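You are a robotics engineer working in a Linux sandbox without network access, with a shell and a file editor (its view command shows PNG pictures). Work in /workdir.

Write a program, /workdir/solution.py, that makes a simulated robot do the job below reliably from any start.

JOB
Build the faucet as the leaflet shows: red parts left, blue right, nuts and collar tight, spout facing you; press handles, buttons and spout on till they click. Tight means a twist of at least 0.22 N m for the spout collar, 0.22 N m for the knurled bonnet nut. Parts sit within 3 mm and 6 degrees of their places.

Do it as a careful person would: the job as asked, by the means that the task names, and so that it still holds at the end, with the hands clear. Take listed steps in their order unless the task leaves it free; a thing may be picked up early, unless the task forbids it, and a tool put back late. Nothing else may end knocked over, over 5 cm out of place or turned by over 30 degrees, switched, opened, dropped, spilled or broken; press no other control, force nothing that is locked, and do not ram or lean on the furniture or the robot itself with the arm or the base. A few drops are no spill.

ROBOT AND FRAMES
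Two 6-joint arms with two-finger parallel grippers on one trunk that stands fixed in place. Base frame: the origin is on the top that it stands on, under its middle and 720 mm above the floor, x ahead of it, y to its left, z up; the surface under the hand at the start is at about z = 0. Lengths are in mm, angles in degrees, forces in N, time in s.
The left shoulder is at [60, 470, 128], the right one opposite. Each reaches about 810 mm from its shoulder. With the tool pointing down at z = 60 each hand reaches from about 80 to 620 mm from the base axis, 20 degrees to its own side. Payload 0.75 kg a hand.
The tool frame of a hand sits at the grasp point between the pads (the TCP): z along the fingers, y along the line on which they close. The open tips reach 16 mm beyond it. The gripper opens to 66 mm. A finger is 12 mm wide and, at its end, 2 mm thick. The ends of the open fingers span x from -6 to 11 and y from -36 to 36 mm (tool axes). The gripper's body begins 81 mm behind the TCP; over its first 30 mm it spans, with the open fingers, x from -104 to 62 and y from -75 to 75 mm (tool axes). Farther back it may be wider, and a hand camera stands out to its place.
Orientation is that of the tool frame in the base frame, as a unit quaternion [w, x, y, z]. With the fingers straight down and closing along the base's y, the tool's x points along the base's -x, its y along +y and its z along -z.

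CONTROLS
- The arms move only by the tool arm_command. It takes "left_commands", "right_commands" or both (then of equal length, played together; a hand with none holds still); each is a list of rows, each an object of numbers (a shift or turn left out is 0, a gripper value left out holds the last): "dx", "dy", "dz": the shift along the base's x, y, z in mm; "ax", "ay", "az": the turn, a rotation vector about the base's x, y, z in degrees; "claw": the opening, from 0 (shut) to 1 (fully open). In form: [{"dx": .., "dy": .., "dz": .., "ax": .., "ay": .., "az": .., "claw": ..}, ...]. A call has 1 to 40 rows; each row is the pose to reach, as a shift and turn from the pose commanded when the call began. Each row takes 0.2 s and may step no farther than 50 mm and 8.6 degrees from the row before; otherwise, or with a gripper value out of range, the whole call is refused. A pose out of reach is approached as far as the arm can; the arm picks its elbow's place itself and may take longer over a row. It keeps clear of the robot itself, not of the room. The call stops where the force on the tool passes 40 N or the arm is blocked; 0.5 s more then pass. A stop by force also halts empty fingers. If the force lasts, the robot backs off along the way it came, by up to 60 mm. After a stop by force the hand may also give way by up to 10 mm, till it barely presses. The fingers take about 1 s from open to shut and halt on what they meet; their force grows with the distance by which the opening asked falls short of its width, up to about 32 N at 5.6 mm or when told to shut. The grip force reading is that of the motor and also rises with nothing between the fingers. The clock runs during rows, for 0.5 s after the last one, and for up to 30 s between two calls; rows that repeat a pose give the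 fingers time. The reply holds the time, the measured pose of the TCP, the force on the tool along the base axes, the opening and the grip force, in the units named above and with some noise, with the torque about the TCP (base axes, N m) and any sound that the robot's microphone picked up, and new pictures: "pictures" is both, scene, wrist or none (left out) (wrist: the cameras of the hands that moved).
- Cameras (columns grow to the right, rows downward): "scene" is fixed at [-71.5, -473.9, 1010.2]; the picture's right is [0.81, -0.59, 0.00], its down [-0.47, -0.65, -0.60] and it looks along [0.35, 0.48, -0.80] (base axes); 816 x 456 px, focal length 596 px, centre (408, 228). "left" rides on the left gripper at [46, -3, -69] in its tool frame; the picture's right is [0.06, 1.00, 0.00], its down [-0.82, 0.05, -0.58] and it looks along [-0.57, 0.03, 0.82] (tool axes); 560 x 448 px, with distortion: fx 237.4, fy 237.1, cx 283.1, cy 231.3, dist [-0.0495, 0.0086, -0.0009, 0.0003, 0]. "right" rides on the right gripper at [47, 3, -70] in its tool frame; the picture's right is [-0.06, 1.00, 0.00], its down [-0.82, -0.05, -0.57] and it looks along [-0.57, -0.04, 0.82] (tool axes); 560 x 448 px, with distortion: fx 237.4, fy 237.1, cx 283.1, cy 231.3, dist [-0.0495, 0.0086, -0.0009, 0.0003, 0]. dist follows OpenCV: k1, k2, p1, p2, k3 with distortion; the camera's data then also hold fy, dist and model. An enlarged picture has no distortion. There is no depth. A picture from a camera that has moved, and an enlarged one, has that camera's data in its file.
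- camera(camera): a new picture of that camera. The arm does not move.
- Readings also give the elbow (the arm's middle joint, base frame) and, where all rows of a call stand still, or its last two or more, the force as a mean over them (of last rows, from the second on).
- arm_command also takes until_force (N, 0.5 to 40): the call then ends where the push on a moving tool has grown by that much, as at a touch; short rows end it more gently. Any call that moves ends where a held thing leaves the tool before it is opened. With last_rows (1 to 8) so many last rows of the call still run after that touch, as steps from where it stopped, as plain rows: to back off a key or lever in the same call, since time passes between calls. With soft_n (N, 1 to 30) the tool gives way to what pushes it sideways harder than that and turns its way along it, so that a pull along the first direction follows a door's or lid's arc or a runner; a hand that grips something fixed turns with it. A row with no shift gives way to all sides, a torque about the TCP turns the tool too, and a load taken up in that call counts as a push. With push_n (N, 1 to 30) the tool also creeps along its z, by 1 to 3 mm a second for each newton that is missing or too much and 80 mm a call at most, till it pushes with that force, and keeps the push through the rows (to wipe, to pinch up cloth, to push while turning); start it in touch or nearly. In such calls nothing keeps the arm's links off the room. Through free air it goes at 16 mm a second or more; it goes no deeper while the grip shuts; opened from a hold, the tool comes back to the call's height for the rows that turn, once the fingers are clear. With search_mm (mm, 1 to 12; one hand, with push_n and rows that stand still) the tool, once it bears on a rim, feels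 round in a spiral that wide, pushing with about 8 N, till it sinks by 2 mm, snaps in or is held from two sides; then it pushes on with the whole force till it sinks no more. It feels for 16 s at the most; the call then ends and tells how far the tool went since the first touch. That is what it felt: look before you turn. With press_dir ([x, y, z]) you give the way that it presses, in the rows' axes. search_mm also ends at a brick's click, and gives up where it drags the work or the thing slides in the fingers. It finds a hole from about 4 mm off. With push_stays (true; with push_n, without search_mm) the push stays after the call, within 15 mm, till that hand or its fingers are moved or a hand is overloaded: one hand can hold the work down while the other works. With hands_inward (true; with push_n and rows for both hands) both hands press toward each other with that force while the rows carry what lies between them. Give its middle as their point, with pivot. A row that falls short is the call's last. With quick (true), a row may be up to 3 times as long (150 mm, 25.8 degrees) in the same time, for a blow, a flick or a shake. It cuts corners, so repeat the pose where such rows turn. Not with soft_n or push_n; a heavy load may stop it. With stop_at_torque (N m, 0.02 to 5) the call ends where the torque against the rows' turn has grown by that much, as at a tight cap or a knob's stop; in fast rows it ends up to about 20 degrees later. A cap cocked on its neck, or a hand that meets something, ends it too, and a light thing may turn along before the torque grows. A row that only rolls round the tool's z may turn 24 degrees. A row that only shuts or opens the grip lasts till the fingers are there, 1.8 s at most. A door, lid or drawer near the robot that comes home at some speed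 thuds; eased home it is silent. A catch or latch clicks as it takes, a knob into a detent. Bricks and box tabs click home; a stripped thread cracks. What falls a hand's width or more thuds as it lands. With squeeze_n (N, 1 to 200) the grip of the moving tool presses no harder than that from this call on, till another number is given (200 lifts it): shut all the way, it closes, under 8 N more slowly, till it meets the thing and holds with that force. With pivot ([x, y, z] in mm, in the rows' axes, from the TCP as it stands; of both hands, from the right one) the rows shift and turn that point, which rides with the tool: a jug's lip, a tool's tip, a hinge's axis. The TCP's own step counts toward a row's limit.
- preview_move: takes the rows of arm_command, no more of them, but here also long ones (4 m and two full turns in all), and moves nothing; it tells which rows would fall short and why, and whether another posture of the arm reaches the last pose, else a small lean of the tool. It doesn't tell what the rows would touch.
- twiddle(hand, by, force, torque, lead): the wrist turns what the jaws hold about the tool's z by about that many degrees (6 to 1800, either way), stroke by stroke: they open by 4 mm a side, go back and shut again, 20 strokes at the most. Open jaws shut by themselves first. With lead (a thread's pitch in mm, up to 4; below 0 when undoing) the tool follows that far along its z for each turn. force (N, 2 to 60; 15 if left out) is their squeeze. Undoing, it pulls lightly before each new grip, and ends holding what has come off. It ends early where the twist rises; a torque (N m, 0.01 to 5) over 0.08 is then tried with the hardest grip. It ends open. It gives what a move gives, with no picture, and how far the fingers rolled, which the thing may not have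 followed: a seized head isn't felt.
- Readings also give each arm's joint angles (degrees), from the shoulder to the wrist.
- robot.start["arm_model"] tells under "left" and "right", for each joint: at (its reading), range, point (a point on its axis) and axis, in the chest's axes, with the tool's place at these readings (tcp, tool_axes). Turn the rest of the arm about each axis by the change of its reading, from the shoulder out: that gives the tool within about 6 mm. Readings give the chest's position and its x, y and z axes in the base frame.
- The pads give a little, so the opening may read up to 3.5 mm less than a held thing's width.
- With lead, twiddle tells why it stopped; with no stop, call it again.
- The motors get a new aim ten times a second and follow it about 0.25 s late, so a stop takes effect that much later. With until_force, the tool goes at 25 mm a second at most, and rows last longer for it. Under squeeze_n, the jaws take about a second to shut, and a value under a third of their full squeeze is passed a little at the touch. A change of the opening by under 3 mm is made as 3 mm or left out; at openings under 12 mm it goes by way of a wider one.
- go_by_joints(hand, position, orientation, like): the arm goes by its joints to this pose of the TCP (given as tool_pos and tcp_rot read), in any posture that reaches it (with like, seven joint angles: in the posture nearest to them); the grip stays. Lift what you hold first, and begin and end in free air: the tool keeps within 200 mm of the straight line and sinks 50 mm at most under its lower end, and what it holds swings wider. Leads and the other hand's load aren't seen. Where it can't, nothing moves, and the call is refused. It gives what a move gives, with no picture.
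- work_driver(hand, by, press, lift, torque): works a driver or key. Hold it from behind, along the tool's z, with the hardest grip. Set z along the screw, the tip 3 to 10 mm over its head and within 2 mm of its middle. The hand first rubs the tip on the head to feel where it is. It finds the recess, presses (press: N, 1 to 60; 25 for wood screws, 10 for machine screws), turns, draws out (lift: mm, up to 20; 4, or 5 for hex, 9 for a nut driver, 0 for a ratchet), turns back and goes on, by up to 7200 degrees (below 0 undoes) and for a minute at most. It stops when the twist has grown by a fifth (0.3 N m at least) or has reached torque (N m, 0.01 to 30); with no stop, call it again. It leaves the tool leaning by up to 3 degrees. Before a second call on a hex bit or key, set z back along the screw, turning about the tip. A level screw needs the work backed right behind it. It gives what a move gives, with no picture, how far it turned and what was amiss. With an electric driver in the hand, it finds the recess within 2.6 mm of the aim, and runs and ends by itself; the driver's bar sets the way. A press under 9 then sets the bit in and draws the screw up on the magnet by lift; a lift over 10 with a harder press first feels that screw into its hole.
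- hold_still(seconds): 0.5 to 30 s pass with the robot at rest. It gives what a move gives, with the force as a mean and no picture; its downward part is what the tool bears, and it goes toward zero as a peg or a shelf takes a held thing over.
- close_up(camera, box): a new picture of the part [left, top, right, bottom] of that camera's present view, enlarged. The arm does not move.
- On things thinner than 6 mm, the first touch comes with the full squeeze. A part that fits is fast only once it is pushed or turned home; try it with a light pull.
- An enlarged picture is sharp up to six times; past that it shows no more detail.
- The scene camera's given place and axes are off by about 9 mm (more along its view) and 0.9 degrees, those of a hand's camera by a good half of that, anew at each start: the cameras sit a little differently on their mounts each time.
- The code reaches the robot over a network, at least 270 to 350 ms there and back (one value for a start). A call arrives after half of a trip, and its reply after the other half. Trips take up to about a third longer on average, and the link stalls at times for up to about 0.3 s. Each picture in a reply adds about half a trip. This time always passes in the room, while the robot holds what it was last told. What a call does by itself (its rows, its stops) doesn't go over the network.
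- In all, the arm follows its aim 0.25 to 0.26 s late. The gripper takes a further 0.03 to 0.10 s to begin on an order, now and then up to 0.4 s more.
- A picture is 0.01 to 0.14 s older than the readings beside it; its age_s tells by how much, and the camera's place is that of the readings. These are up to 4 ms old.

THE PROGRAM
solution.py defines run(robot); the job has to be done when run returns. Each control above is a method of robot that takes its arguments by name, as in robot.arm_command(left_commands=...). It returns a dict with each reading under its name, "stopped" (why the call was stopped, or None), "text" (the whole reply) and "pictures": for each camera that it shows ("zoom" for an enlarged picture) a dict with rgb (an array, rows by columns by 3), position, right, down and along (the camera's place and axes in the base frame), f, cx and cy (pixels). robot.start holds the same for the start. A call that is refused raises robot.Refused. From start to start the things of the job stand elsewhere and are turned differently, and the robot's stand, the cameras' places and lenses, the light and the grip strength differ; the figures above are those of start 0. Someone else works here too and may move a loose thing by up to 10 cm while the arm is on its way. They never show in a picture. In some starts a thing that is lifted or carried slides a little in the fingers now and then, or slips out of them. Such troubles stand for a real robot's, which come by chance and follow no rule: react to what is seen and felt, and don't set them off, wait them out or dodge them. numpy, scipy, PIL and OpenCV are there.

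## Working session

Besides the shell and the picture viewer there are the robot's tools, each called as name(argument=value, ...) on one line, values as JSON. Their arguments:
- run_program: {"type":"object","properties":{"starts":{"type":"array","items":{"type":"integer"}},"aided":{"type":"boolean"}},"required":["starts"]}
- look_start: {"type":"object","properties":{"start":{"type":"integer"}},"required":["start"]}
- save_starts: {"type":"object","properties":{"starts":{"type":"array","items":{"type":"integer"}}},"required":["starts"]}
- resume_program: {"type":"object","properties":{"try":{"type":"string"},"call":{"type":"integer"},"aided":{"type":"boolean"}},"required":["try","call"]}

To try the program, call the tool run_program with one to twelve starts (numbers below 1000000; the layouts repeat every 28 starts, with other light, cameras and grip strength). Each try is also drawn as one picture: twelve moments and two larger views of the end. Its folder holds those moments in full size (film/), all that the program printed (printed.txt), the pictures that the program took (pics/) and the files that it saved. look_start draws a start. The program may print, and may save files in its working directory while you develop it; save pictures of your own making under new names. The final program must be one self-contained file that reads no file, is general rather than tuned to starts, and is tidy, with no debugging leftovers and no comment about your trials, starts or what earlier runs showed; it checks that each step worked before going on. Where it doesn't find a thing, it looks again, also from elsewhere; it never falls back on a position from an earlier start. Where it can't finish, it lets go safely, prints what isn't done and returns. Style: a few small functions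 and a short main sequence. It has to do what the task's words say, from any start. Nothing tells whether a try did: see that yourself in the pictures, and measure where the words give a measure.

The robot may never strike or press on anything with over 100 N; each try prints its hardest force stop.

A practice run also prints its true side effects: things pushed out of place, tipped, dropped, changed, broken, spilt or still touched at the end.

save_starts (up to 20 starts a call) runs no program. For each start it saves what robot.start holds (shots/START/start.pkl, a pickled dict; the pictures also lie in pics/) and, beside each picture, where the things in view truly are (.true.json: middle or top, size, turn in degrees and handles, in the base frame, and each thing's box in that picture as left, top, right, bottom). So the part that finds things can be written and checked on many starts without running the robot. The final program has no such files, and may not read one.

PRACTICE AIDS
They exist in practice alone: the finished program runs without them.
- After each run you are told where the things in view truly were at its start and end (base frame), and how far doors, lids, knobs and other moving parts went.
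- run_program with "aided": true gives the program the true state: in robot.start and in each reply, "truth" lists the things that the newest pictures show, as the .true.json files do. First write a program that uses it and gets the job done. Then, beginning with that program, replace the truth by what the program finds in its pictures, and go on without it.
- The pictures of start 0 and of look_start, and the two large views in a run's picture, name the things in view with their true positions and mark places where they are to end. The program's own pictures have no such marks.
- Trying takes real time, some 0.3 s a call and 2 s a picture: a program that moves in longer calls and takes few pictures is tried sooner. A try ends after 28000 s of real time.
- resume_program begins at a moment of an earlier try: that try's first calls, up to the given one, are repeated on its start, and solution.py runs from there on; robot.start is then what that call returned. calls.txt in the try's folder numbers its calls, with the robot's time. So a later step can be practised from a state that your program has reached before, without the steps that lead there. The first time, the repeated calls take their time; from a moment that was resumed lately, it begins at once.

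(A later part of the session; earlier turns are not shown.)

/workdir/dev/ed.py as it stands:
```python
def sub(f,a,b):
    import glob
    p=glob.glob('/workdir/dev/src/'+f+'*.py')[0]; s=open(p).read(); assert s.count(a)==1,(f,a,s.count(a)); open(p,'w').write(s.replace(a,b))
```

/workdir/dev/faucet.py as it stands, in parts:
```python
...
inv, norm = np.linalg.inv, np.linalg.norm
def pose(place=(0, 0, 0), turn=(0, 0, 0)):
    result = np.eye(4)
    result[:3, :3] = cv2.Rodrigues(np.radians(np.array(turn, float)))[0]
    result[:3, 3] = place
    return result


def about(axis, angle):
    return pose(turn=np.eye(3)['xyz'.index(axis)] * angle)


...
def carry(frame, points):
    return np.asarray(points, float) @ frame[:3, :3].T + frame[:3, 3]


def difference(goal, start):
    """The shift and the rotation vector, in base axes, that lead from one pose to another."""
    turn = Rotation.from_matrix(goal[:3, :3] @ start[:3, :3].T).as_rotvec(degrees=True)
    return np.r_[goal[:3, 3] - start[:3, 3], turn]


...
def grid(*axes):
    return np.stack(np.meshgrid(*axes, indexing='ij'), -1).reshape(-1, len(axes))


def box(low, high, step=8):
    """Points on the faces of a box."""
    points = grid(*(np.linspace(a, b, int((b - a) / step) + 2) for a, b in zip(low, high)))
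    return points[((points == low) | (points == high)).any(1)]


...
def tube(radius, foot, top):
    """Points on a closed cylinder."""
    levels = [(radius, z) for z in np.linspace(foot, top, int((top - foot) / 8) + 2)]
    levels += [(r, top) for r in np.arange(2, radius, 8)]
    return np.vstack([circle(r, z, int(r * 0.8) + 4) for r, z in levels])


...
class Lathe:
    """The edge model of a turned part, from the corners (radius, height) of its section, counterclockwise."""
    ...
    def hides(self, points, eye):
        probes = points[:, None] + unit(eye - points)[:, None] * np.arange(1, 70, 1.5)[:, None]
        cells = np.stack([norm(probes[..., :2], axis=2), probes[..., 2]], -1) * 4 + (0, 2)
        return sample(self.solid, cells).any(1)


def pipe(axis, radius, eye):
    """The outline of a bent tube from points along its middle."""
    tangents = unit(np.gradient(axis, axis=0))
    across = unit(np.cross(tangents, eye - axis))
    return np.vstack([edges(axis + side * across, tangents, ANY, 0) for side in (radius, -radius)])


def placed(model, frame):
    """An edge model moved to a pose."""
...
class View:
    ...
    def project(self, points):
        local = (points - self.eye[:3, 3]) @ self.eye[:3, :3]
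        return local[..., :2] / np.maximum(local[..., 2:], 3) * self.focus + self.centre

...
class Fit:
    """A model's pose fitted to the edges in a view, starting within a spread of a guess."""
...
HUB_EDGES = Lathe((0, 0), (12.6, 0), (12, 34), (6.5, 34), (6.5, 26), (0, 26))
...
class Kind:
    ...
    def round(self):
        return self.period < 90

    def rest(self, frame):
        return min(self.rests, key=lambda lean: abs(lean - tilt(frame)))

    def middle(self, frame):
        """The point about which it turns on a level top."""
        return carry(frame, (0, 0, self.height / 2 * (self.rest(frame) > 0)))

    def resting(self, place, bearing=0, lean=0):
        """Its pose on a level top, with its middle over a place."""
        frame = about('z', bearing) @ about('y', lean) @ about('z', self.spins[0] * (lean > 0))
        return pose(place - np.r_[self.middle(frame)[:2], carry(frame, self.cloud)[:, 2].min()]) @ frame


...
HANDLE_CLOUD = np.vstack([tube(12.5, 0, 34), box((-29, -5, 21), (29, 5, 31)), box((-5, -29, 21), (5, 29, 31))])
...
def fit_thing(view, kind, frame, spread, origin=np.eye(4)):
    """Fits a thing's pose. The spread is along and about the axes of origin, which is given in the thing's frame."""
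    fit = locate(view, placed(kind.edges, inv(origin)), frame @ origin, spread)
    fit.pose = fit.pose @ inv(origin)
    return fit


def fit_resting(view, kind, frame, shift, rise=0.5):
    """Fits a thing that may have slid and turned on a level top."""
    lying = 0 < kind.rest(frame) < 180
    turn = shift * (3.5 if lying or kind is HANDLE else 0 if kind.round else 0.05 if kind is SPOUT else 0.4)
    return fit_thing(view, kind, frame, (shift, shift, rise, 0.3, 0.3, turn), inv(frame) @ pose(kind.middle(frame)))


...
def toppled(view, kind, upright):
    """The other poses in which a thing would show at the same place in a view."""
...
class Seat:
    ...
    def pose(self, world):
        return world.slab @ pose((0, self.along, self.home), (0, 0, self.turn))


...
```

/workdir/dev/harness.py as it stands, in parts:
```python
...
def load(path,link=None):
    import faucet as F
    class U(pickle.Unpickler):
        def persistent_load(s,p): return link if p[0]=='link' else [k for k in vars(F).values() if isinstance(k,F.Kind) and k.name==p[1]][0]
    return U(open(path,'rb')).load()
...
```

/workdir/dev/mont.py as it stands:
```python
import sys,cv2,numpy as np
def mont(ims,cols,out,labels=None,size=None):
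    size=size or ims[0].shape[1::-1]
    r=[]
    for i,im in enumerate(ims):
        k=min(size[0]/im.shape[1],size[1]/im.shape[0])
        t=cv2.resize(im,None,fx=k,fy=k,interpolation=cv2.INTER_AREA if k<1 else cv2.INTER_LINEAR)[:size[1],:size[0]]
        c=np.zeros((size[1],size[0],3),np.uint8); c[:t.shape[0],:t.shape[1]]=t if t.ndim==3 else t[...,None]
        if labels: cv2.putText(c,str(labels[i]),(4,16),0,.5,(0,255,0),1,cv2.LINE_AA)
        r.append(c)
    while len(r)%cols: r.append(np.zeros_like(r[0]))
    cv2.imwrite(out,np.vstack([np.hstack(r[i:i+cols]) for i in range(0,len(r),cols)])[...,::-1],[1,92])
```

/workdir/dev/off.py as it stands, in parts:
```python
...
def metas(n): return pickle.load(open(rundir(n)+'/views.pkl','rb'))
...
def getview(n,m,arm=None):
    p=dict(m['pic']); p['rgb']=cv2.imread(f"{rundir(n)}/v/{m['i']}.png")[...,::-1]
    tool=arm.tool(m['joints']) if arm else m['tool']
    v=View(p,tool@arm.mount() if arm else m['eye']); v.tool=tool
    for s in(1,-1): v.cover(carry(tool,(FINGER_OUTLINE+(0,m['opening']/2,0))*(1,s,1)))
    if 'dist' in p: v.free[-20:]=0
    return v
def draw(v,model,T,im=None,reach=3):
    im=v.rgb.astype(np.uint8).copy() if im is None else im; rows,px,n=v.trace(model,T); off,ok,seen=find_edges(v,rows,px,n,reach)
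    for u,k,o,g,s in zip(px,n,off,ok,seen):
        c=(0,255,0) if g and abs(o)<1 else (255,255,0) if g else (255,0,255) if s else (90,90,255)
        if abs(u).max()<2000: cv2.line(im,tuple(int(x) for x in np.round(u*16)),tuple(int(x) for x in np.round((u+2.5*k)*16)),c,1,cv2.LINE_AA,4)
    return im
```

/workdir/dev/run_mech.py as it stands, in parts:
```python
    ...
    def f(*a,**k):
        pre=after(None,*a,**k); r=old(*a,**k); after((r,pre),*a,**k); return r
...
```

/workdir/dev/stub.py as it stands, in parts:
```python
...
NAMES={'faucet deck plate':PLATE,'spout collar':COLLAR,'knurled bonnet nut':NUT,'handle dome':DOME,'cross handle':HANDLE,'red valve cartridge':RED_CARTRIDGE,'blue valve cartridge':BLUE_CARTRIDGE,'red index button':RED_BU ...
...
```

View /workdir/out/s.jpg

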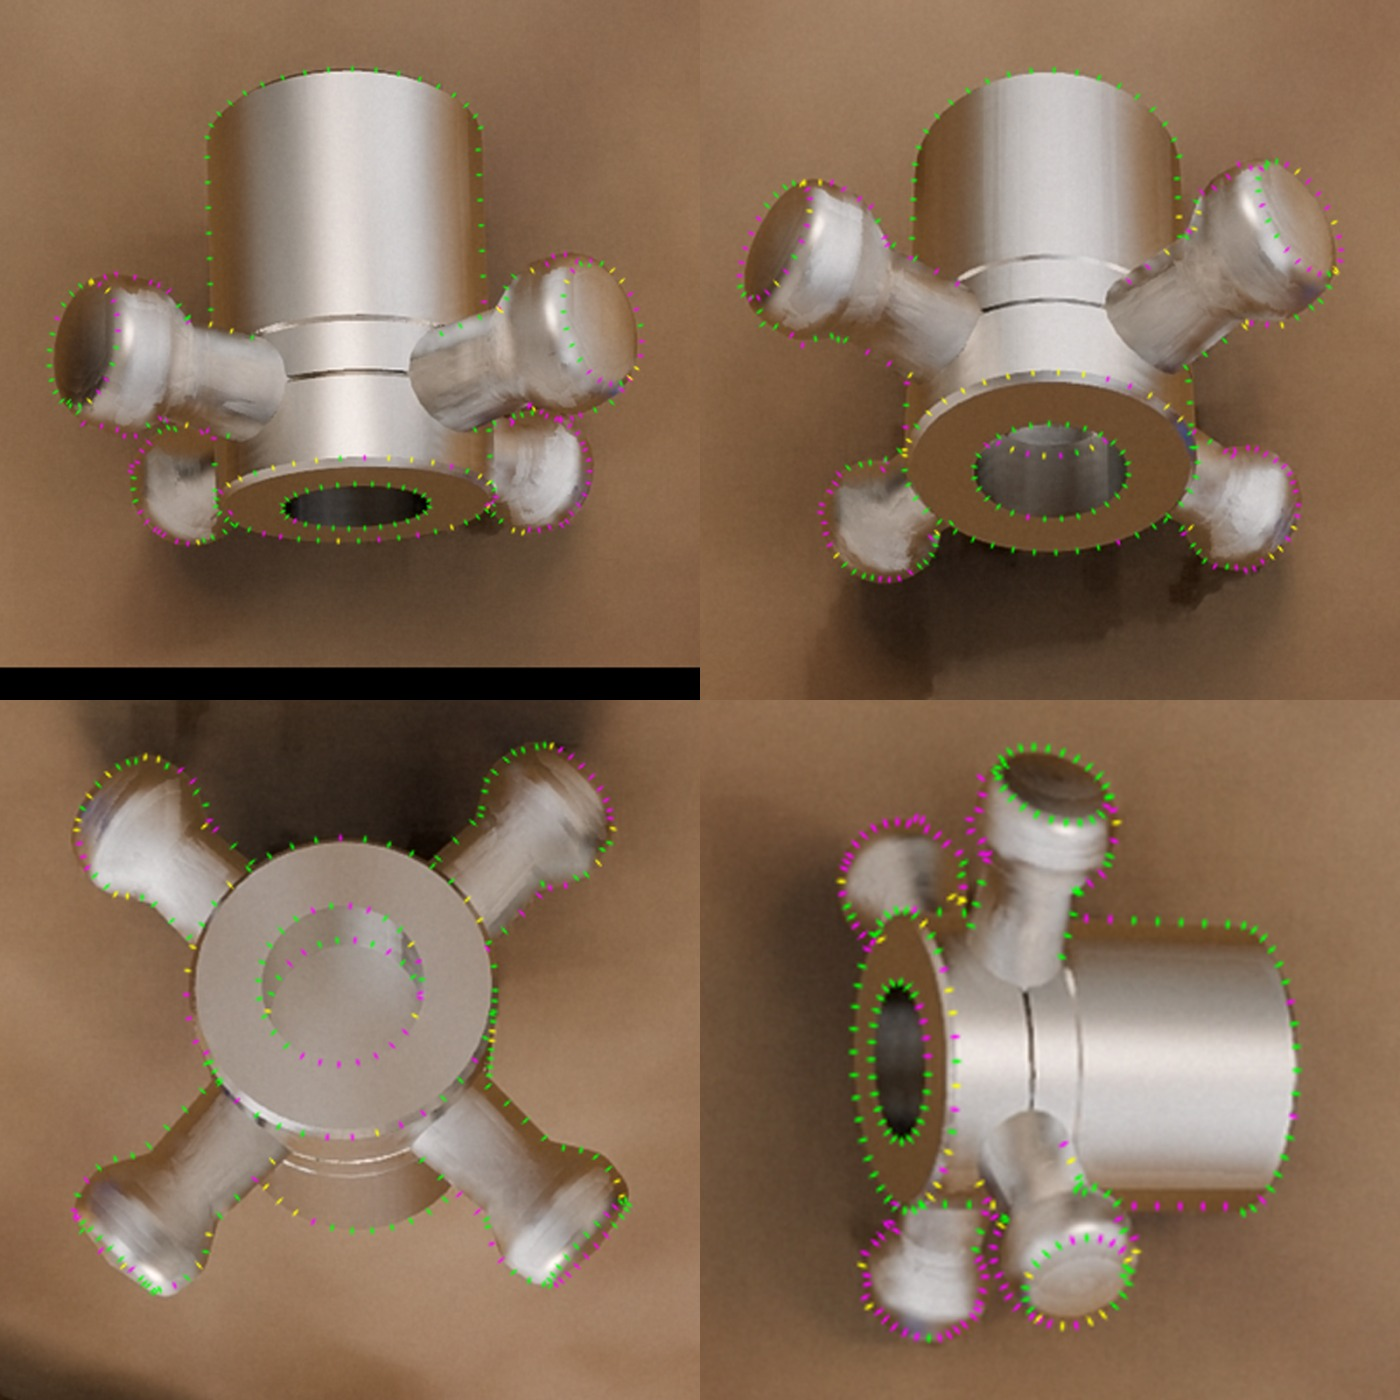

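```bash
cd /workdir; cat dev/idev.py; cat dev/stub.py; ls runs | tail -32 | tr '\n' ' '; du -sh runs; df -h /workdir | tail -1
```

```text
"""idev.py RUN:START... : re-run identification on the recorded zooms"""
from off import *
import stub, harness
def truths(r):
    return stub.things_from([t for l in logs(r) for t in (l[3].get('truth') or [])])
if __name__=='__main__':
  res={}
  for r in sys.argv[1:]:
    M=metas(r); T=truths(r)
    for m in M:
        if 'pixels' not in m: continue
        wide=getview(r,M[m['wide']]); close=getview(r,m); px=m['pixels']
        inner=cv2.erode(table_pixels(wide,-1000).astype(np.uint8),np.ones((7,7)),borderValue=0)>0
        if not inner[px[:,1],px[:,0]].all(): continue
        tries=[(k,g) for k in dict.fromkeys(KIT) if k.colour==m['colour'] for g in guesses(wide,k,px)]
        if not tries: continue
        c=[t for t in T if t.kind.colour==m['colour'] and norm(wide.cast(px,t.kind.mark).mean(0)[:2]-t.pose[:2,3])<(35 if t.kind.period<360 else 100) and any(k is t.kind for k,g in tries)]
        t0=time.time()
        fits=[(k,locate(close,k.edges,g,(7,7,3,0,0,{15:0,90:25,360:2}[k.period]))) for k,g in tries]
        res.setdefault(c[0].kind.name if c else 'none',[]).append(f"{r}/{m['i']} "+' '.join(f"{k.name.split()[-1][:3]}{f.share*100:.0f}/{f.count}" for k,f in fits))
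  for k,v in res.items(): print(k,' | '.join(v))
import faucet as F, numpy as np, glob, json, os
from faucet import *
NAMES={'faucet deck plate':PLATE,'spout collar':COLLAR,'knurled bonnet nut':NUT,'handle dome':DOME,'cross handle':HANDLE,'red valve cartridge':RED_CARTRIDGE,'blue valve cartridge':BLUE_CARTRIDGE,'red index button':RED_BUTTON,'blue index button':BLUE_BUTTON,'gooseneck spout':SPOUT,'faucet parts block':BLOCK,'leaflet':LEAFLET}
def things_from(truths):
    out=[]
    for t in truths:
        k=NAMES.get(t['name']); c=np.array(t['centre'])
        if k is None: continue
        T=pose((c[0],c[1],t['foot_top_z'][0]),(0,0,t['yaw'] if k.spins or k in(BLOCK,LEAFLET,SPOUT) else 0))
        if k is LEAFLET: T=T@about('z',90)@pose((-96,0,0))
        if k is BLOCK: T=T@about('z',90)
        if k is SPOUT: T=T@about('z',-90)@pose((-55,0,0))
        if not any(o.kind is k and norm(o.pose[:2,3]-T[:2,3])<15 for o in out): out.append(Thing(k,T))
    return out
def all_truth(R): return [t for l in R.log for t in (l[3].get('truth') or [])]+list(R.start.get('truth') or [])
def show(R,word):
    tr=R.close_up(camera='scene',box=[0,0,816,456]).get('truth') or []
    return [(t['name'],t['centre'],t['yaw'],t['tilt'],t['foot_top_z']) for t in tr if word in t['name']]
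037_start43 037_start46 037_start47 038_start56 038_start57 038_start58 038_start59 038_start60 038_start71 038_start74 038_start76 039_start76 040_start62 040_start64 040_start65 040_start69 040_start78 040_start79 040_start80 040_start81 041_start104 041_start106 041_start107 041_start108 041_start109 041_start110 041_start90 041_start92 041_start93 041_start96 041_start97 041_start98 15G	runs
/dev/vda        252G   17G   66G  20% /
```

```bash
cd /workdir; ls runs/041_start107 | head -30; python3 - <<'E'
import sys; sys.path.insert(0,'dev')
from ed import sub
sub('c','''HUB_EDGES = Lathe((0, 0), (12.6, 0), (12, 34), (6.5, 34), (6.5, 26), (0, 26))


def handle_edges(eye):
    rows = np.vstack([pipe(carry(about('z', angle), grid(x, [0], [26])), radius, eye) for angle in (0, 90, 180, 270)
                      for x, radius in (((14, 16, 18, 20), 4.2), ((23.5, 25, 26.5), 5.9))])
    return np.vstack([HUB_EDGES(eye), rows[~HUB_EDGES.hides(rows[:, :3], eye)]])
''','''HUB_EDGES = Lathe((6.1, 0), (12.5, 0), (12.3, 33.8), (6.5, 34), (6.5, 27), (0, 27), (0, 22), (6.1, 22))
SPOKE_EDGES = Lathe((0, 10), (4.2, 10), (4.2, 21), (5.9, 23.5), (5.9, 26.5), (4.6, 28.8), (0, 29.1))
SPOKES = [about('z', angle) @ pose((0, 0, 26), (0, 90, 0)) for angle in (0, 90, 180, 270)]


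def handle_edges(eye):
    hub, spokes = HUB_EDGES(eye), np.vstack([placed(SPOKE_EDGES, spoke)(eye) for spoke in SPOKES])[::2]
    for spoke in SPOKES:
        hub = hub[~SPOKE_EDGES.hides(carry(inv(spoke), hub[:, :3]), carry(inv(spoke), eye))]
    return np.vstack([hub, spokes[~HUB_EDGES.hides(spokes[:, :3], eye)]])
''')
sub('c','''HANDLE_CLOUD = np.vstack([tube(12.5, 0, 34), box((-29, -5, 21), (29, 5, 31)), box((-5, -29, 21), (5, 29, 31))])
HANDLE = Kind('handle', 'grey', 28, HANDLE_CLOUD, handle_edges, (30, 26.3), (26, 30), (0, 67, 180), 4, (45,), 90)''',
'''HANDLE_CLOUD = np.vstack([tube(12.5, 0, 34)] + [carry(spoke, tube(5.7, 16, 28)) for spoke in SPOKES])
HANDLE = Kind('handle', 'grey', 28, HANDLE_CLOUD, handle_edges, (30, 26.3), (26, 30), (0, 61.5, 180), 4, (45,), 90)''')
E
cat > /tmp/t.py <<'E'
from off import *
T=HANDLE.resting((0,0,0),0,61.5); print(T, carry(T,HANDLE.cloud)[:,2].min(), np.sort(carry(T,HANDLE.cloud)[:,2])[:8], carry(T,(0,0,17)), len(HANDLE.cloud))
import json; print(json.load(open(glob.glob('/workdir/shots/23/pics/*scene.true.json')[0]))if 0 else glob.glob('/workdir/shots/23/*/*'))
M=metas('40:80'); print([ (m['i'],m['tag']) for m in M if 'tries' in m][-20:]); print(M[-1]['truth'])
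E
dev/py /tmp/t.py; cat dev/layouts.py | head -30
```

```text
calls.txt
dbg.txt
film
film.png
log.pkl
pics
printed.txt
solution.py
state_0.pkl
state_1.pkl
state_2.pkl
state_3.pkl
state_4.pkl
state_5.pkl
state_6.pkl
state_7.pkl
state_8.pkl
state_surveyed.pkl
v
views.pkl
[[  0.34  -0.34   0.88 -14.94]
 [  0.71   0.71   0.     0.  ]
 [ -0.62   0.62   0.48  10.92]
 [  0.     0.     0.     1.  ]] 0.0 [0.   0.55 1.49 1.49 1.61 2.38 2.38 3.15] [ 0.    0.   19.03] 217
['/workdir/shots/23/pics/000_scene.png', '/workdir/shots/23/pics/000_left.json', '/workdir/shots/23/pics/000_left.png', '/workdir/shots/23/pics/000_scene.json', '/workdir/shots/23/pics/000_scene.true.json', '/workdir/shots/23/pics/000_right.true.json', '/workdir/shots/23/pics/000_right.png', '/workdir/shots/23/pics/000_left.true.json', '/workdir/shots/23/pics/000_right.json']
[(146, 'id grey'), (153, 'id grey'), (154, 'id grey'), (159, 'id grey'), (165, 'id grey'), (170, 'id grey'), (176, 'id grey'), (183, 'id grey'), (184, 'id grey'), (202, 'id grey'), (218, 'id grey'), (235, 'id grey'), (252, 'id grey'), (268, 'id grey'), (269, 'id grey'), (273, 'id grey'), (276, 'id grey'), (280, 'id grey'), (287, 'id grey'), (288, 'id grey')]
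[{'name': 'faucet deck plate', 'centre': [285.0, -90.0, 56.0], 'size': [270.0, 56.0, 12.0], 'yaw': -90.0, 'tilt': 0, 'foot_top_z': [50.0, 62.0]}, {'name': 'red valve cartridge', 'centre': [285.0, 10.0, 85.0], 'size': [20.0, 20.0, 66.0], 'yaw': 143.0, 'tilt': 0, 'foot_top_z': [52.0, 118.0]}, {'name': 'handle dome', 'centre': [285.0, 10.0, 78.0], 'size': [49.0, 49.0, 32.0], 'yaw': 86.0, 'tilt': 0, 'foot_top_z': [62.0, 94.0]}, {'name': 'blue valve cartridge', 'centre': [284.0, -190.0, 85.0], 'size': [20.0, 20.0, 66.0], 'yaw': -87.0, 'tilt': 0, 'foot_top_z': [52.0, 118.0]}, {'name': 'handle dome', 'centre': [285.0, -191.0, 78.0], 'size': [49.0, 49.0, 32.0], 'yaw': -135.0, 'tilt': 0, 'foot_top_z': [62.0, 94.0]}, {'name': 'spout collar', 'centre': [285.0, -90.0, 76.0], 'size': [42.0, 42.0, 28.0], 'yaw': 92.0, 'tilt': 0, 'foot_top_z': [62.0, 89.0]}, {'name': 'cross handle', 'centre': [192.0, 14.0, 19.0], 'size': [58.0, 58.0, 34.0], 'yaw': -180.0, 'tilt': 167, 'foot_top_z': [-7.0, 45.0]}, {'name': 'red index button', 'centre': [474.0, -264.0, 9.0], 'size': [21.0, 21.0, 18.0], 'yaw': 31.0, 'tilt': 0, 'foot_top_z': [0.0, 19.0]}, {'name': 'knurled bonnet nut', 'centre': [285.0, -190.0, 73.0], 'size': [38.0, 38.0, 19.0], 'yaw': 28.0, 'tilt': 0, 'foot_top_z': [63.0, 82.0]}, {'name': 'cross handle', 'centre': [124.0, -324.0, 17.0], 'size': [58.0, 58.0, 34.0], 'yaw': 173.0, 'tilt': 0, 'foot_top_z': [0.0, 34.0]}, {'name': 'blue index button', 'centre': [269.0, -441.0, 9.0], 'size': [21.0, 21.0, 18.0], 'yaw': -87.0, 'tilt': 0, 'foot_top_z': [0.0, 19.0]}, {'name': 'gooseneck spout', 'centre': [432.0, -405.0, 120.0], 'size': [28.0, 135.0, 217.0], 'yaw': -1.0, 'tilt': 2, 'foot_top_z': [10.0, 230.0]}, {'name': 'faucet parts block', 'centre': [347.0, -348.0, 20.0], 'size': [100.0, 220.0, 39.0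], 'yaw': -91.0, 'tilt': 0, 'foot_top_z': [0.0, 39.0]}, {'name': 'leaflet', 'centre': [603.0, -83.0, 133.0], 'size': [420.0, 193.0, 265.0], 'yaw': -91.0, 'tilt': 0, 'foot_top_z': [0.0, 265.0]}]
from off import *
import json, stub
out={}
for s in range(28):
    tr=[]
    for k in (s,s+28):
        for cam in ('scene','left','right'):
            try: tr+=json.load(open(f'shots/{k}/pics/000_{cam}.true.json'))['things']
            except FileNotFoundError: pass
    T=stub.things_from(tr)
    d=pickle.load(open(f'shots/{s}/start.pkl','rb')); p=d['pictures']['scene']
    E=np.eye(4); E[:3,:3]=np.c_[p['right'],p['down'],p['along']]; E[:3,3]=p['position']
    v=View(p,E); v.grain=1
    blk=[t for t in T if t.kind is BLOCK]; sp=[t for t in T if t.kind is SPOUT][0]
    if not blk: blk=[Thing(BLOCK,sp.pose@inv(SOCKET))]; blk[0].pose=pose((*blk[0].pose[:2,3],0),(0,0,heading(blk[0].pose[:,0]))); T+=blk
    f=max((locate(v,slab_edges,pose((x,blk[0].pose[1,3]+dy,50)),(15,15,3,1,1,2),7) for dy in (245,275,305) for x in (185,235,285,335)),key=lambda f:f.count)
    # correct by the true boxes
    off=[]
    for t in json.load(open(f'shots/{s}/pics/000_scene.true.json'))['things']:
        if t['size'][0]<60 and t['size'][2]<70 and 'box' in t:
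            b=np.array(t['box'],float); off.append(np.array(t['centre'][:2])-v.cast(np.array([(b[:2]+b[2:])/2]),t['centre'][2])[0,:2])
    c=v.cast(v.project(f.pose[None,:3,3]),50)[0,:2]+np.median(off,0)
    raw=c.copy(); c=np.round((c-(285,110))/50)*50+(285,110)
    if not any(t.kind is LEAFLET for t in T): T.append(Thing(LEAFLET,pose((500,c[1],0))))
    kinds=[t.kind for t in T]
    print(s,c,raw-c,'%.2f'%f.share,[k.name for k in dict.fromkeys(KIT) if kinds.count(k)!=KIT.count(k)],c[1]-blk[0].pose[1,3])
    out[s]=(c,[(t.kind.name,t.pose) for t in T])
pickle.dump(out,open('out/layouts.pkl','wb'))
```

```bash
cd /workdir; cat > dev/idset.py <<'E'
"""idset.py part nparts : all fits for the labelled identification views -> out/id_PART.pkl"""
from off import *
import stub,os
K={k.name:k for k in vars(F).values() if isinstance(k,Kind)}
L=pickle.load(open('/workdir/out/layouts.pkl','rb'))
HAND={'41:107':[('handle',61,(243,-354)),('dome',180,(323,679))]}
ODD={12:{'red cartridge':90,'red button':180},20:{'red button':90}}
def labelled(runs):
    for d in runs:
        r=f"{int(d.split('/')[-1][:3])}:{d.split('start')[-1]}"; s=int(d.split('start')[-1])%28
        if not os.path.exists(d+'/views.pkl'): continue
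        for m in metas(r):
            if 'tries' not in m or not K[m['tries'][0][0]].waist: continue
            at=m['tries'][0][1][:2,3]
            if m.get('truth'): c=[(stub.NAMES[t['name']].name,t['tilt'],t['centre'][:2]) for t in m['truth'] if t['name'] in stub.NAMES]
            else: c=[(n,ODD.get(s,{}).get(n,0),T[:2,3]) for n,T in L[s][1]]+HAND.get(r,[])
            c=[x for x in c if K[x[0]].colour==K[m['tries'][0][0]].colour and K[x[0]].waist and norm(np.array(x[2])-at)<32]
            if c: yield r,m,min(c,key=lambda x:norm(np.array(x[2])-at))
if __name__=='__main__':
    D=list(labelled(sorted(sum([glob.glob(f'/workdir/runs/{n}_*') for n in sys.argv[3].split(',')],[]))))
    rng=np.random.default_rng(0); keep=float(sys.argv[4]); colours=sys.argv[5].split(',')
    D=[x for x in D if K[x[2][0]].colour in colours and rng.random()<(keep if x[2][1]<5 else 0.4 if x[0]=='41:107' and x[2][0]=='handle' else 1)]
    print(len(D)); out=[]
    for r,m,lab in D[int(sys.argv[1])::int(sys.argv[2])]:
        v=getview(r,m); tries=[(K[n],g) for n,g in m['tries']]
        tries=[(k,g if k.rest(g)==0 else pose(np.r_[k.middle(g)[:2],0])) for k,g in tries]
        fits=[(k,fit_resting(v,k,g,7,3)) for k,g in tries]+[(k,fit_resting(v,k,f,7,3)) for k,g in tries for f in toppled(v,k,g)]
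        out.append((r,m['i'],lab,norm(v.eye[:2,3]-lab[2])**2+v.eye[2,3]**2,[(k.name,k.rest(f.pose),f.share,f.count,f.pose) for k,f in fits]))
    pickle.dump(out,open(f'/workdir/out/id_{sys.argv[1]}.pkl','wb'))
E
export OMP_NUM_THREADS=1 OPENBLAS_NUM_THREADS=1; time (dev/py dev/idset.py 0 2 040,041 0.3 grey & sleep 3; dev/py dev/idset.py 1 2 040,041 0.3 grey; wait)
```

```text
109
109
real	7m37.538s
user	14m13.299s
sys	0m40.794s
```

```bash
cd /workdir; cat > dev/idshow.py <<'E'
import pickle,numpy as np,sys
D=pickle.load(open('out/id_0.pkl','rb'))+pickle.load(open('out/id_1.pkl','rb'))
for r,i,lab,d,fits in sorted(D,key=lambda x:(x[2][0],x[2][1],x[0],x[1])):
    best={}
    for n,rest,sh,c,T in fits: best[n,round(rest)]=max(best.get((n,round(rest)),(0,0)),(sh*c,sh))
    true=[k for k in best if k[0]==lab[0] and abs(k[1]-lab[1])<15]
    t=best[true[0]] if true else (0,0); o=max([k for k in best if k not in true],key=lambda k:best[k])
    if lab[1]>5 or t[0]<1.5*best[o][0] or len(sys.argv)>1: print(r,i,lab[0],lab[1],'d%.0f'%np.sqrt(d),'true %.2f/%.0f'%t[::-1],'other',*o,'%.2f/%.0f'%best[o][::-1],'!!' if best[o][0]>t[0] else '')
E
python3 dev/idshow.py
```

```text
40:80 159 dome 90 d156 true 0.69/69 other handle 62 0.26/11 
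40:80 153 dome 180 d451 true 0.54/62 other dome 90 0.46/25 
40:80 154 dome 180 d155 true 0.42/30 other collar 0 0.35/18 
41:107 110 dome 180 d512 true 0.52/51 other collar 0 0.43/28 
41:107 111 dome 180 d159 true 0.50/42 other collar 0 0.37/20 
40:69 150 handle 0 d158 true 0.45/35 other handle 180 0.38/25 
40:79 40 handle 0 d380 true 0.45/36 other handle 180 0.41/30 
40:62 137 handle 61 d393 true 0.55/59 other dome 90 0.35/15 
40:62 139 handle 61 d411 true 0.66/73 other dome 90 0.36/12 
40:62 140 handle 61 d154 true 0.62/71 other handle 0 0.25/11 
40:62 144 handle 61 d414 true 0.69/79 other handle 0 0.27/15 
40:62 145 handle 61 d167 true 0.59/62 other dome 90 0.31/11 
40:62 149 handle 61 d407 true 0.71/84 other dome 0 0.30/13 
40:62 150 handle 61 d164 true 0.58/62 other collar 0 0.24/8 
40:62 154 handle 61 d408 true 0.72/86 other dome 90 0.27/12 
40:62 155 handle 61 d156 true 0.64/74 other collar 90 0.35/9 
40:62 159 handle 61 d413 true 0.71/86 other dome 0 0.29/13 
40:62 160 handle 61 d166 true 0.55/54 other dome 90 0.31/11 
40:62 164 handle 61 d408 true 0.68/78 other collar 90 0.28/12 
40:62 165 handle 61 d161 true 0.59/65 other dome 180 0.24/14 
40:62 169 handle 61 d374 true 0.67/84 other handle 0 0.32/19 
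40:62 170 handle 61 d166 true 0.61/71 other handle 180 0.22/8 
40:62 174 handle 61 d411 true 0.66/73 other dome 90 0.25/11 
40:62 175 handle 61 d149 true 0.46/39 other handle 0 0.22/9 
40:62 179 handle 61 d410 true 0.70/80 other collar 90 0.28/12 
40:62 180 handle 61 d159 true 0.65/78 other handle 0 0.23/9 
40:62 184 handle 61 d410 true 0.71/86 other dome 0 0.28/12 
40:62 185 handle 61 d167 true 0.56/56 other handle 180 0.27/13 
40:62 188 handle 61 d165 true 0.55/55 other handle 180 0.24/9 
41:107 161 handle 61 d379 true 0.57/61 other collar 0 0.27/12 
41:107 173 handle 61 d168 true 0.62/67 other dome 90 0.31/17 
41:107 182 handle 61 d369 true 0.60/68 other collar 0 0.32/17 
41:107 191 handle 61 d167 true 0.60/66 other dome 180 0.20/8 
41:107 195 handle 61 d383 true 0.63/74 other collar 0 0.34/20 
41:107 197 handle 61 d429 true 0.56/45 other collar 90 0.44/29 
41:107 204 handle 61 d464 true 0.58/65 other dome 90 0.33/19 
41:107 214 handle 61 d171 true 0.57/63 other handle 180 0.27/13 
41:107 220 handle 61 d431 true 0.55/43 other handle 0 0.23/10 
41:107 221 handle 61 d169 true 0.54/52 other collar 90 0.29/12 
41:107 234 handle 61 d430 true 0.55/44 other collar 90 0.44/28 
41:107 237 handle 61 d380 true 0.58/64 other collar 0 0.27/12 
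41:107 251 handle 61 d170 true 0.55/59 other collar 90 0.29/12 
41:107 257 handle 61 d428 true 0.58/52 other collar 90 0.47/33 
41:107 261 handle 61 d378 true 0.61/70 other collar 0 0.30/15 
41:107 282 handle 61 d388 true 0.52/52 other dome 90 0.33/13 
41:107 284 handle 61 d434 true 0.64/78 other collar 90 0.29/12 
41:107 291 handle 61 d431 true 0.54/41 other collar 90 0.44/28 
41:107 294 handle 61 d379 true 0.60/68 other collar 0 0.27/12 
41:107 304 handle 61 d174 true 0.61/70 other handle 0 0.24/10 
41:107 313 handle 61 d379 true 0.57/61 other collar 0 0.27/12 
41:107 322 handle 61 d536 true 0.56/56 other handle 180 0.30/14 
40:80 183 handle 180 d443 true 0.64/73 other handle 0 0.48/44 
40:80 184 handle 180 d155 true 0.44/34 other handle 0 0.36/25 
40:80 252 handle 180 d150 true 0.37/24 other handle 0 0.39/28 !!
40:80 268 handle 180 d156 true 0.37/20 other handle 0 0.42/27 !!
40:80 269 handle 180 d144 true 0.50/42 other handle 0 0.33/20 
40:80 273 handle 180 d141 true 0.48/39 other handle 0 0.33/20 
40:80 280 handle 180 d139 true 0.51/44 other handle 0 0.32/19 
40:80 287 handle 180 d379 true 0.47/39 other handle 0 0.45/37 
40:80 288 handle 180 d154 true 0.51/45 other handle 0 0.38/26 
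```

```bash
cd /workdir; cat > dev/idpic.py <<'E'
from off import *
D=pickle.load(open('out/id_0.pkl','rb'))+pickle.load(open('out/id_1.pkl','rb'))
K={k.name:k for k in vars(F).values() if isinstance(k,Kind)}
ims=[];labs=[]
for a in sys.argv[1:]:
    r,i=a.split('/'); _,_,lab,d,fits=[x for x in D if x[0]==r and x[1]==int(i)][0]
    v=getview(r,metas(r)[int(i)]); f=max([f for f in fits if f[0]==lab[0] and abs(f[1]-lab[1])<15],key=lambda f:f[2]*f[3])
    im=draw(v,K[f[0]].edges,f[4]); c=v.project(carry(f[4],[(0,0,17)]))[0]; s=v.focus[0]/norm(v.eye[:3,3]-f[4][:3,3])*40
    ims.append(cv2.warpAffine(im,np.array([[260/s,0,260-c[0]*260/s],[0,260/s,260-c[1]*260/s]]),(520,520),flags=cv2.INTER_CUBIC)); labs.append(f'{a} {f[2]:.2f}')
mont(ims,3,'/workdir/out/s.jpg',labs)
E
dev/py dev/idpic.py 40:80/184 40:80/252 40:80/268 40:80/269 40:80/287 40:69/150 40:80/154 41:107/111 40:79/40
```

```text
(no output)
```

View /workdir/out/s.jpg

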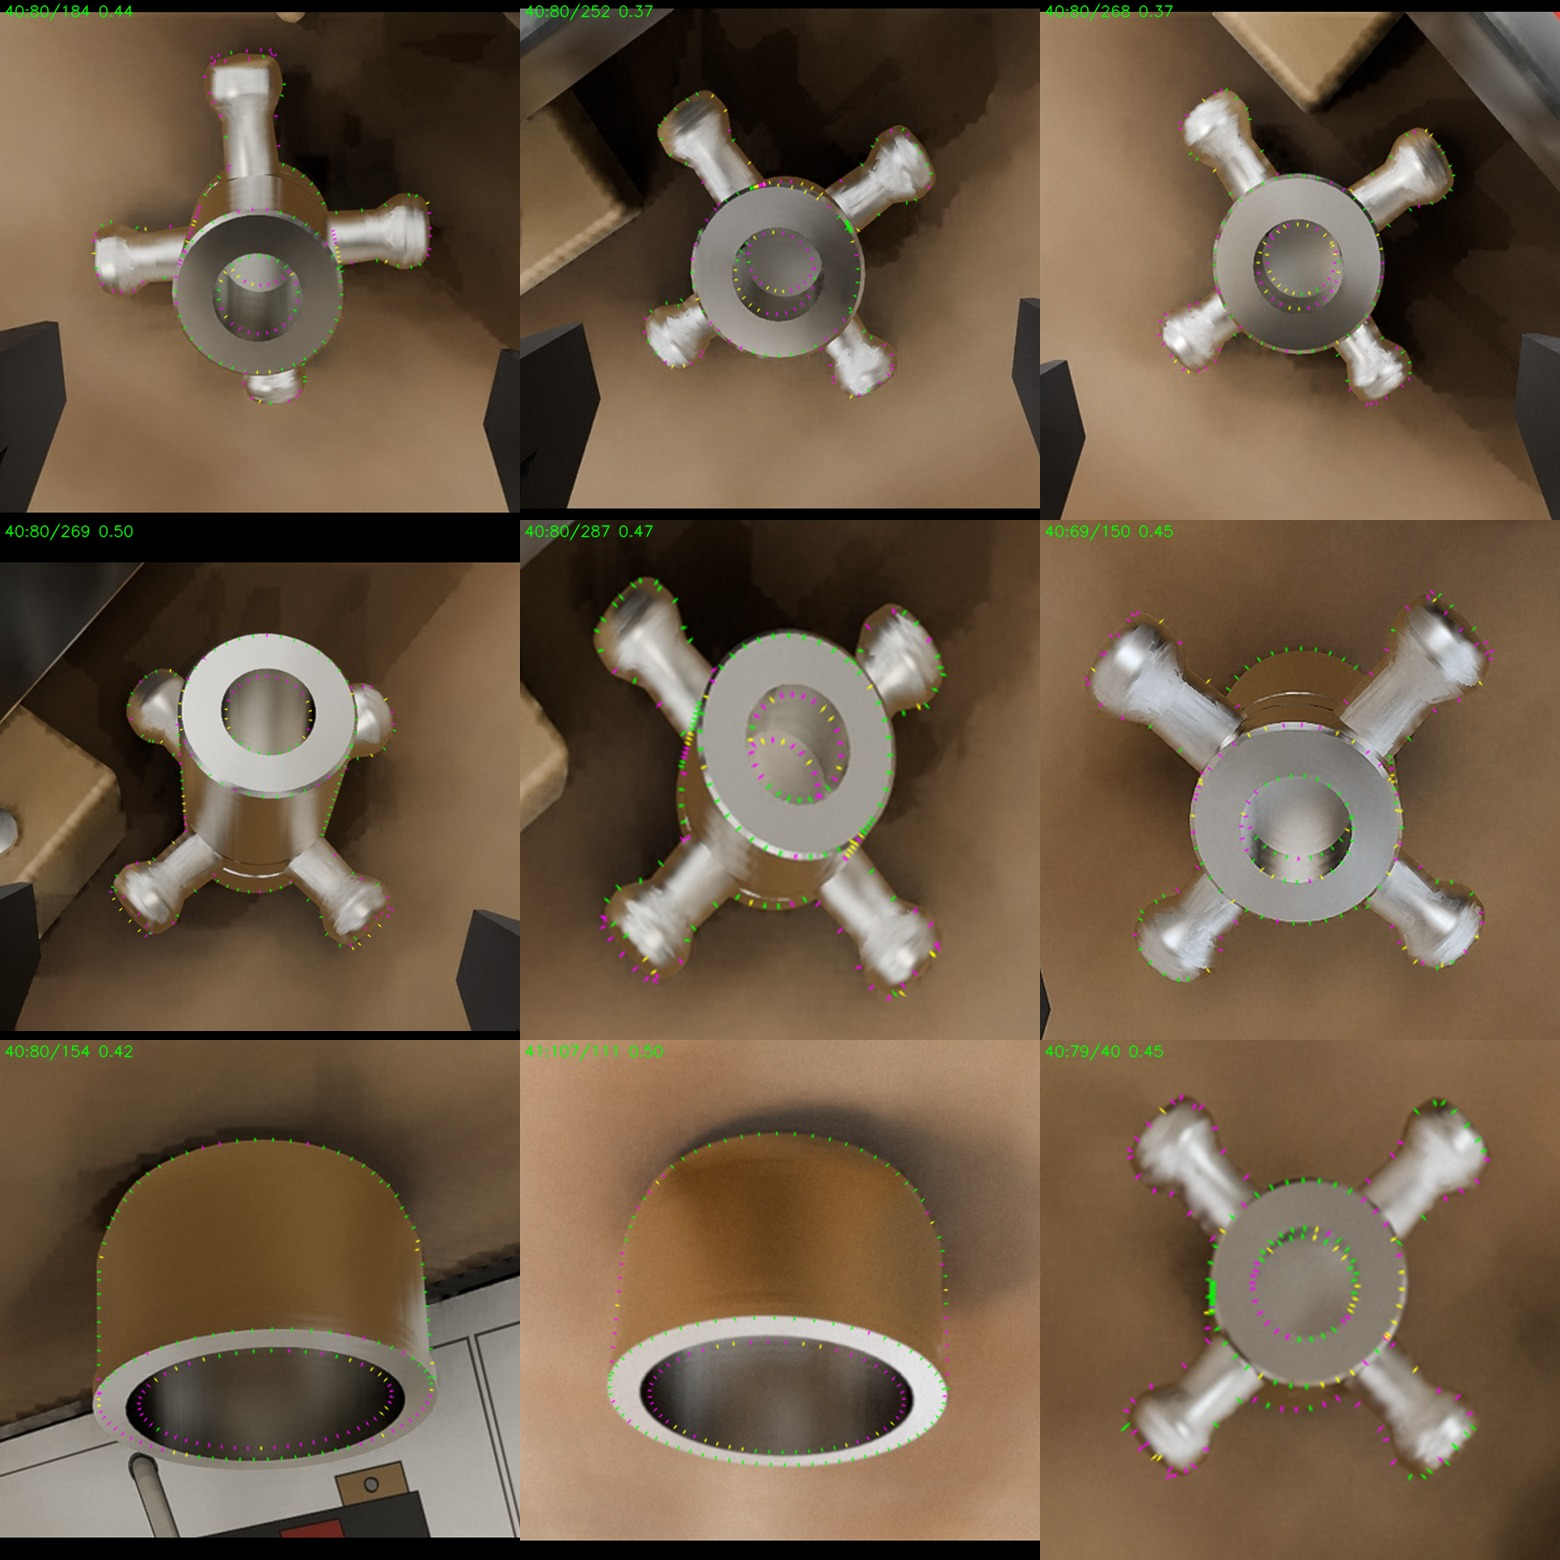

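```bash
cd /workdir; cat > dev/tune.py <<'E'
from off import *
D=pickle.load(open('out/id_0.pkl','rb'))+pickle.load(open('out/id_1.pkl','rb'))
what=sys.argv[1]; S=[]; rng=np.random.default_rng(0); cache={}
for r,i,lab,d,fits in D:
    if lab[0]!=what or (lab[1]==61 and rng.random()>.25) or (lab[1]==0 and rng.random()>.6): continue
    f=max([f for f in fits if f[0]==lab[0] and abs(f[1]-lab[1])<15],key=lambda f:f[2]*f[3])
    if r not in cache: cache[r]=metas(r)
    S.append((lab[1],getview(r,cache[r][i]),f[4]))
print(len(S))
if what=='handle':
    p=dict(b0=6.5,d0=22,R0=12.5,R=12.3,top=33.8,bore=6.5,depth=27,z=26,rs=4.2,x1=21,x2=23.5,x3=26.5,rk=5.9,x4=28.8,re=4.6)
    def make(b0,d0,R0,R,top,bore,depth,z,rs,x1,x2,x3,rk,x4,re):
        F.HUB_EDGES=Lathe((b0,0),(R0,0),(R,top),(bore,34),(bore,depth),(0,depth),(0,d0),(b0,d0))
        F.SPOKE_EDGES=Lathe((0,10),(rs,10),(rs,x1),(rk,x2),(rk,x3),(re,x4),(0,x4+.3))
        F.SPOKES=[about('z', angle) @ pose((0, 0, z), (0, 90, 0)) for angle in (0, 90, 180, 270)]
        return handle_edges
if what=='dome':
    p=dict(a=19.9,b=24.8,c=24.4,h=9.2,d=27.5,top=32)
    def make(a,b,c,h,d,top): return Lathe((a, 0), (b, 0), (c, 20), (23.5, 24.5), (21.3, 28.5), (17.7, 31), (12, top), (h, top),(h, d), (15, 25), (a, 18))
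def ev(p):
    m=make(**p); r={}
    for lean,v,T in S: r.setdefault(lean,[]).append(Fit(v,m,T,(3,3,3,1.5,1.5,1.5),(3,2,2)).share)
    return np.mean([np.mean(x) for x in r.values()]),{k:round(np.mean(x),3) for k,x in r.items()}
best=ev(p); print(best)
for step in (0.3,0.15,0.15):
    for k in p:
        for s in (1,-1):
            ok=False
            while True:
                q=dict(p); q[k]+=s*step*(3 if k in('d0','depth','d','x1') else 1); e=ev(q)
                if e[0]>best[0]+0.002: p,best,ok=q,e,True
                else: break
            if ok: break
    print(best,{k:round(v,2) for k,v in p.items()},flush=True)
E
export OMP_NUM_THREADS=1 OPENBLAS_NUM_THREADS=1; time (dev/py dev/tune.py handle & sleep 3; dev/py dev/tune.py dome; wait)
```

```text
17
(np.float64(0.6902082416512766), {0: np.float64(0.584), 180: np.float64(0.73), 90: np.float64(0.757)})
(np.float64(0.7197858040958515), {0: np.float64(0.612), 180: np.float64(0.763), 90: np.float64(0.785)}) {'a': 20.2, 'b': 24.8, 'c': 24.4, 'h': 9.2, 'd': 27.5, 'top': 32}
(np.float64(0.72854390780956), {0: np.float64(0.617), 180: np.float64(0.761), 90: np.float64(0.808)}) {'a': 20.2, 'b': 24.8, 'c': 24.25, 'h': 9.2, 'd': 27.5, 'top': 32}
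(np.float64(0.72854390780956), {0: np.float64(0.617), 180: np.float64(0.761), 90: np.float64(0.808)}) {'a': 20.2, 'b': 24.8, 'c': 24.25, 'h': 9.2, 'd': 27.5, 'top': 32}
28
(np.float64(0.5285023561525796), {61: np.float64(0.577), 0: np.float64(0.487), 180: np.float64(0.522)})
(np.float64(0.5721934183233929), {61: np.float64(0.608), 0: np.float64(0.509), 180: np.float64(0.6)}) {'b0': 6.8, 'd0': 21.1, 'R0': 12.8, 'R': 12.6, 'top': 34.1, 'bore': 6.5, 'depth': 27, 'z': 26, 'rs': 4.2, 'x1': 21, 'x2': 23.5, 'x3': 26.5, 'rk': 5.9, 'x4': 28.8, 're': 4.6}
(np.float64(0.5788749055416892), {61: np.float64(0.609), 0: np.float64(0.513), 180: np.float64(0.615)}) {'b0': 6.8, 'd0': 21.1, 'R0': 12.8, 'R': 12.6, 'top': 34.1, 'bore': 6.5, 'depth': 27, 'z': 26, 'rs': 4.2, 'x1': 21, 'x2': 23.5, 'x3': 26.5, 'rk': 5.9, 'x4': 28.65, 're': 4.6}
(np.float64(0.5855256925573781), {61: np.float64(0.616), 0: np.float64(0.526), 180: np.float64(0.615)}) {'b0': 6.8, 'd0': 21.1, 'R0': 12.8, 'R': 12.6, 'top': 34.1, 'bore': 6.65, 'depth': 26.55, 'z': 26, 'rs': 4.2, 'x1': 21, 'x2': 23.5, 'x3': 26.5, 'rk': 5.9, 'x4': 28.65, 're': 4.6}
real	1m19.163s
user	1m26.641s
sys	0m0.189s
```

```bash
cd /workdir; python3 - <<'E'
import sys; sys.path.insert(0,'dev')
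from ed import sub
sub('c','''Lathe((6.1, 0), (12.5, 0), (12.3, 33.8), (6.5, 34), (6.5, 27), (0, 27), (0, 22), (6.1, 22))''','''Lathe((6.8, 0), (12.8, 0), (12.6, 34), (6.6, 34), (6.6, 26.6), (0, 26.6), (0, 21), (6.8, 21))''')
sub('c','''Lathe((19, 0), (24.8, 0), (24.4, 20), (23.5, 24.5), (21.3, 28.5), (17.7, 31), (12, 32), (9.2, 32),
                   (9.2, 27.5), (15, 25), (19, 18))''','''Lathe((20.2, 0), (24.8, 0), (24.3, 20), (23.5, 24.5), (21.3, 28.5), (17.7, 31), (12, 32), (9.2, 32),
                   (9.2, 27.5), (15, 25), (20.2, 18))''')
E
cat > /tmp/t.py <<'E'
from off import *
OLD=Lathe((0, 0), (12.6, 0), (12, 34), (6.5, 34), (6.5, 26), (0, 26))
def old(eye):
    rows = np.vstack([pipe(carry(about('z', angle), grid(x, [0], [26])), radius, eye) for angle in (0, 90, 180, 270)
                      for x, radius in (((14, 16, 18, 20), 4.2), ((23.5, 25, 26.5), 5.9))])
    return np.vstack([OLD(eye), rows[~OLD.hides(rows[:, :3], eye)]])
hubs={'new':F.HUB_EDGES,'cham':Lathe((6.8, 0), (12.8, 0), (12.7, 33.4),(12.1,34), (6.6, 34), (6.6, 26.6), (0, 26.6), (0, 21), (6.8, 21)),
 'mid':Lathe((6.8, 0), (12.8, 0), (12.3, 34), (6.6, 34), (6.6, 26.6), (0, 26.6), (0, 21), (6.8, 21))}
R={}
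for r in '41:90 41:92 41:96 41:97 41:98 41:104 41:108 41:109'.split():
    for m in metas(r):
        fs=[f for f in m.get('fits',[]) if f[0]=='handle']
        if not fs or 'tries' in m or m['opening']>31: continue
        v=getview(r,m); g=fs[0][1]; pads=pose((0,0,30),(0,0,45))
        for name in ('old',*hubs):
            if name!='old': F.HUB_EDGES=hubs[name]
            HANDLE.edges=old if name=='old' else handle_edges
            f=fit_thing(v,HANDLE,g,(1.5,.7,2,.2,2,1.5),pads)
            R.setdefault(name,[]).append(np.r_[f.share,difference(inv(v.tool)@f.pose@pose((0,0,30)),inv(v.tool)@g@pose((0,0,30)))])
for k,x in R.items(): print(k,len(x),np.mean(x,0),np.std(x,0))
E
dev/py /tmp/t.py
```

```text
old 40 [ 0.61 -0.61  0.02  0.12  0.03  0.57 -0.08] [0.06 0.83 0.58 0.51 0.2  0.91 0.4 ]
new 40 [ 0.52 -1.22 -0.05  1.54  0.01  0.52 -0.08] [0.05 1.03 0.57 0.88 0.2  1.09 0.38]
cham 40 [ 0.62 -1.1  -0.    0.95 -0.01  0.6  -0.16] [0.05 0.85 0.58 0.54 0.24 0.91 0.47]
mid 40 [ 0.56 -1.3  -0.01  1.3   0.01  0.88 -0.1 ] [0.05 0.86 0.58 0.61 0.2  0.95 0.45]
```

```bash
cd /workdir; python3 - <<'E'
import sys; sys.path.insert(0,'dev')
from ed import sub
sub('c','''(12.8, 0), (12.6, 34), (6.6, 34), (6.6, 26.6), (0, 26.6), (0, 21), (6.8, 21))''','''(12.8, 0), (12.7, 33.4), (12.1, 34), (6.6, 34), (6.6, 26.6), (0, 26.6), (0, 21), (6.8, 21))''')
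E
cat > dev/slips.py <<'E'
import glob,pickle,numpy as np,os,sys
np.set_printoptions(precision=0,suppress=True)
for d in sorted(glob.glob('/workdir/runs/0*')):
    if not os.path.exists(d+'/log.pkl') or d[-11:-8]=='040' or int(d.split('/')[-1][:3])<int(sys.argv[1]): continue
    L=pickle.load(open(d+'/log.pkl','rb')); grip={}; prev=None
    for n,name,kw,r in L:
        if 'left_tool_pos' not in r: continue
        for s in('left','right'):
            rows=kw.get(s+'_commands')
            if rows and rows[0].get('claw')==0: grip[s]=(n,np.array(r[s+'_tool_pos']),r['time'],r[s+'_grip_width'])
            if rows and 'left the tool' in str(r.get('stopped')) and s in grip:
                g=grip[s]; print(d[-12:],n,'calls since',n-g[0],'w',g[3],'from',g[1],'moved',np.array(r[s+'_tool_pos'])-g[1],'prev',np.array(prev[s+'_tool_pos'])-g[1],'t %.1f'%(r['time']-g[2]),r['stopped'][:18],'of',len(rows),r.get('heard'))
        prev=r
E
python3 dev/slips.py 20
```

```text
/029_start13 100 calls since 4 w 55.4 from [298.  39.  16.] moved [ 1. -2. 36.] prev [ 1. -2. 30.] t 5.9 stopped in row 1 ( of 19 None
/035_start35 652 calls since 1 w 28.1 from [  89. -260.   38.] moved [-1.  0. 26.] prev [0. 0. 0.] t 2.1 stopped in row 5 ( of 5 None
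/037_start46 93 calls since 5 w 17.1 from [ 382. -573.  167.] moved [ 2.  4. 59.] prev [ 2.  4. 34.] t 9.2 stopped in row 4 ( of 4 None
/038_start76 693 calls since 5 w 19.5 from [285. -66.  19.] moved [ -40. -247.   32.] prev [  34. -183.  215.] t 19.5 stopped in row 8 ( of 8 None
/039_start76 1126 calls since 1 w 20.2 from [126.  94. 209.] moved [-1. 22.  2.] prev [0. 0. 0.] t 2.9 stopped in row 8 ( of 8 None
/039_start76 1179 calls since 1 w 20.2 from [128.  91. 212.] moved [-2. 22. -2.] prev [0. 0. 0.] t 3.1 stopped in row 8 ( of 8 None
041_start106 600 calls since 3 w 47.0 from [271. 259.  18.] moved [  2.  -1. 114.] prev [ 1. -0. 29.] t 5.2 stopped in row 5 ( of 17 None
041_start107 484 calls since 3 w 46.6 from [364. 556.  19.] moved [  6. -15. 113.] prev [ 1.  0. 27.] t 4.9 stopped in row 5 ( of 22 None
041_start107 709 calls since 3 w 28.1 from [ 219. -316.   36.] moved [ 27.  48. 114.] prev [ 1.  1. 28.] t 5.0 stopped in row 6 ( of 15 None
041_start110 569 calls since 3 w 46.4 from [174. 209.  19.] moved [  2. -30. 114.] prev [-0. -0. 29.] t 5.0 stopped in row 5 ( of 16 None
041_start110 651 calls since 1 w 25.7 from [  75. -133.   42.] moved [-1.  1. 29.] prev [0. 0. 0.] t 2.6 stopped in row 5 ( of 5 None
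/041_start96 142 calls since 15 w 55.2 from [143. -52.  16.] moved [141. -81.  75.] prev [141. -82.  80.] t 24.7 stopped in row 3 ( of 3 None
```

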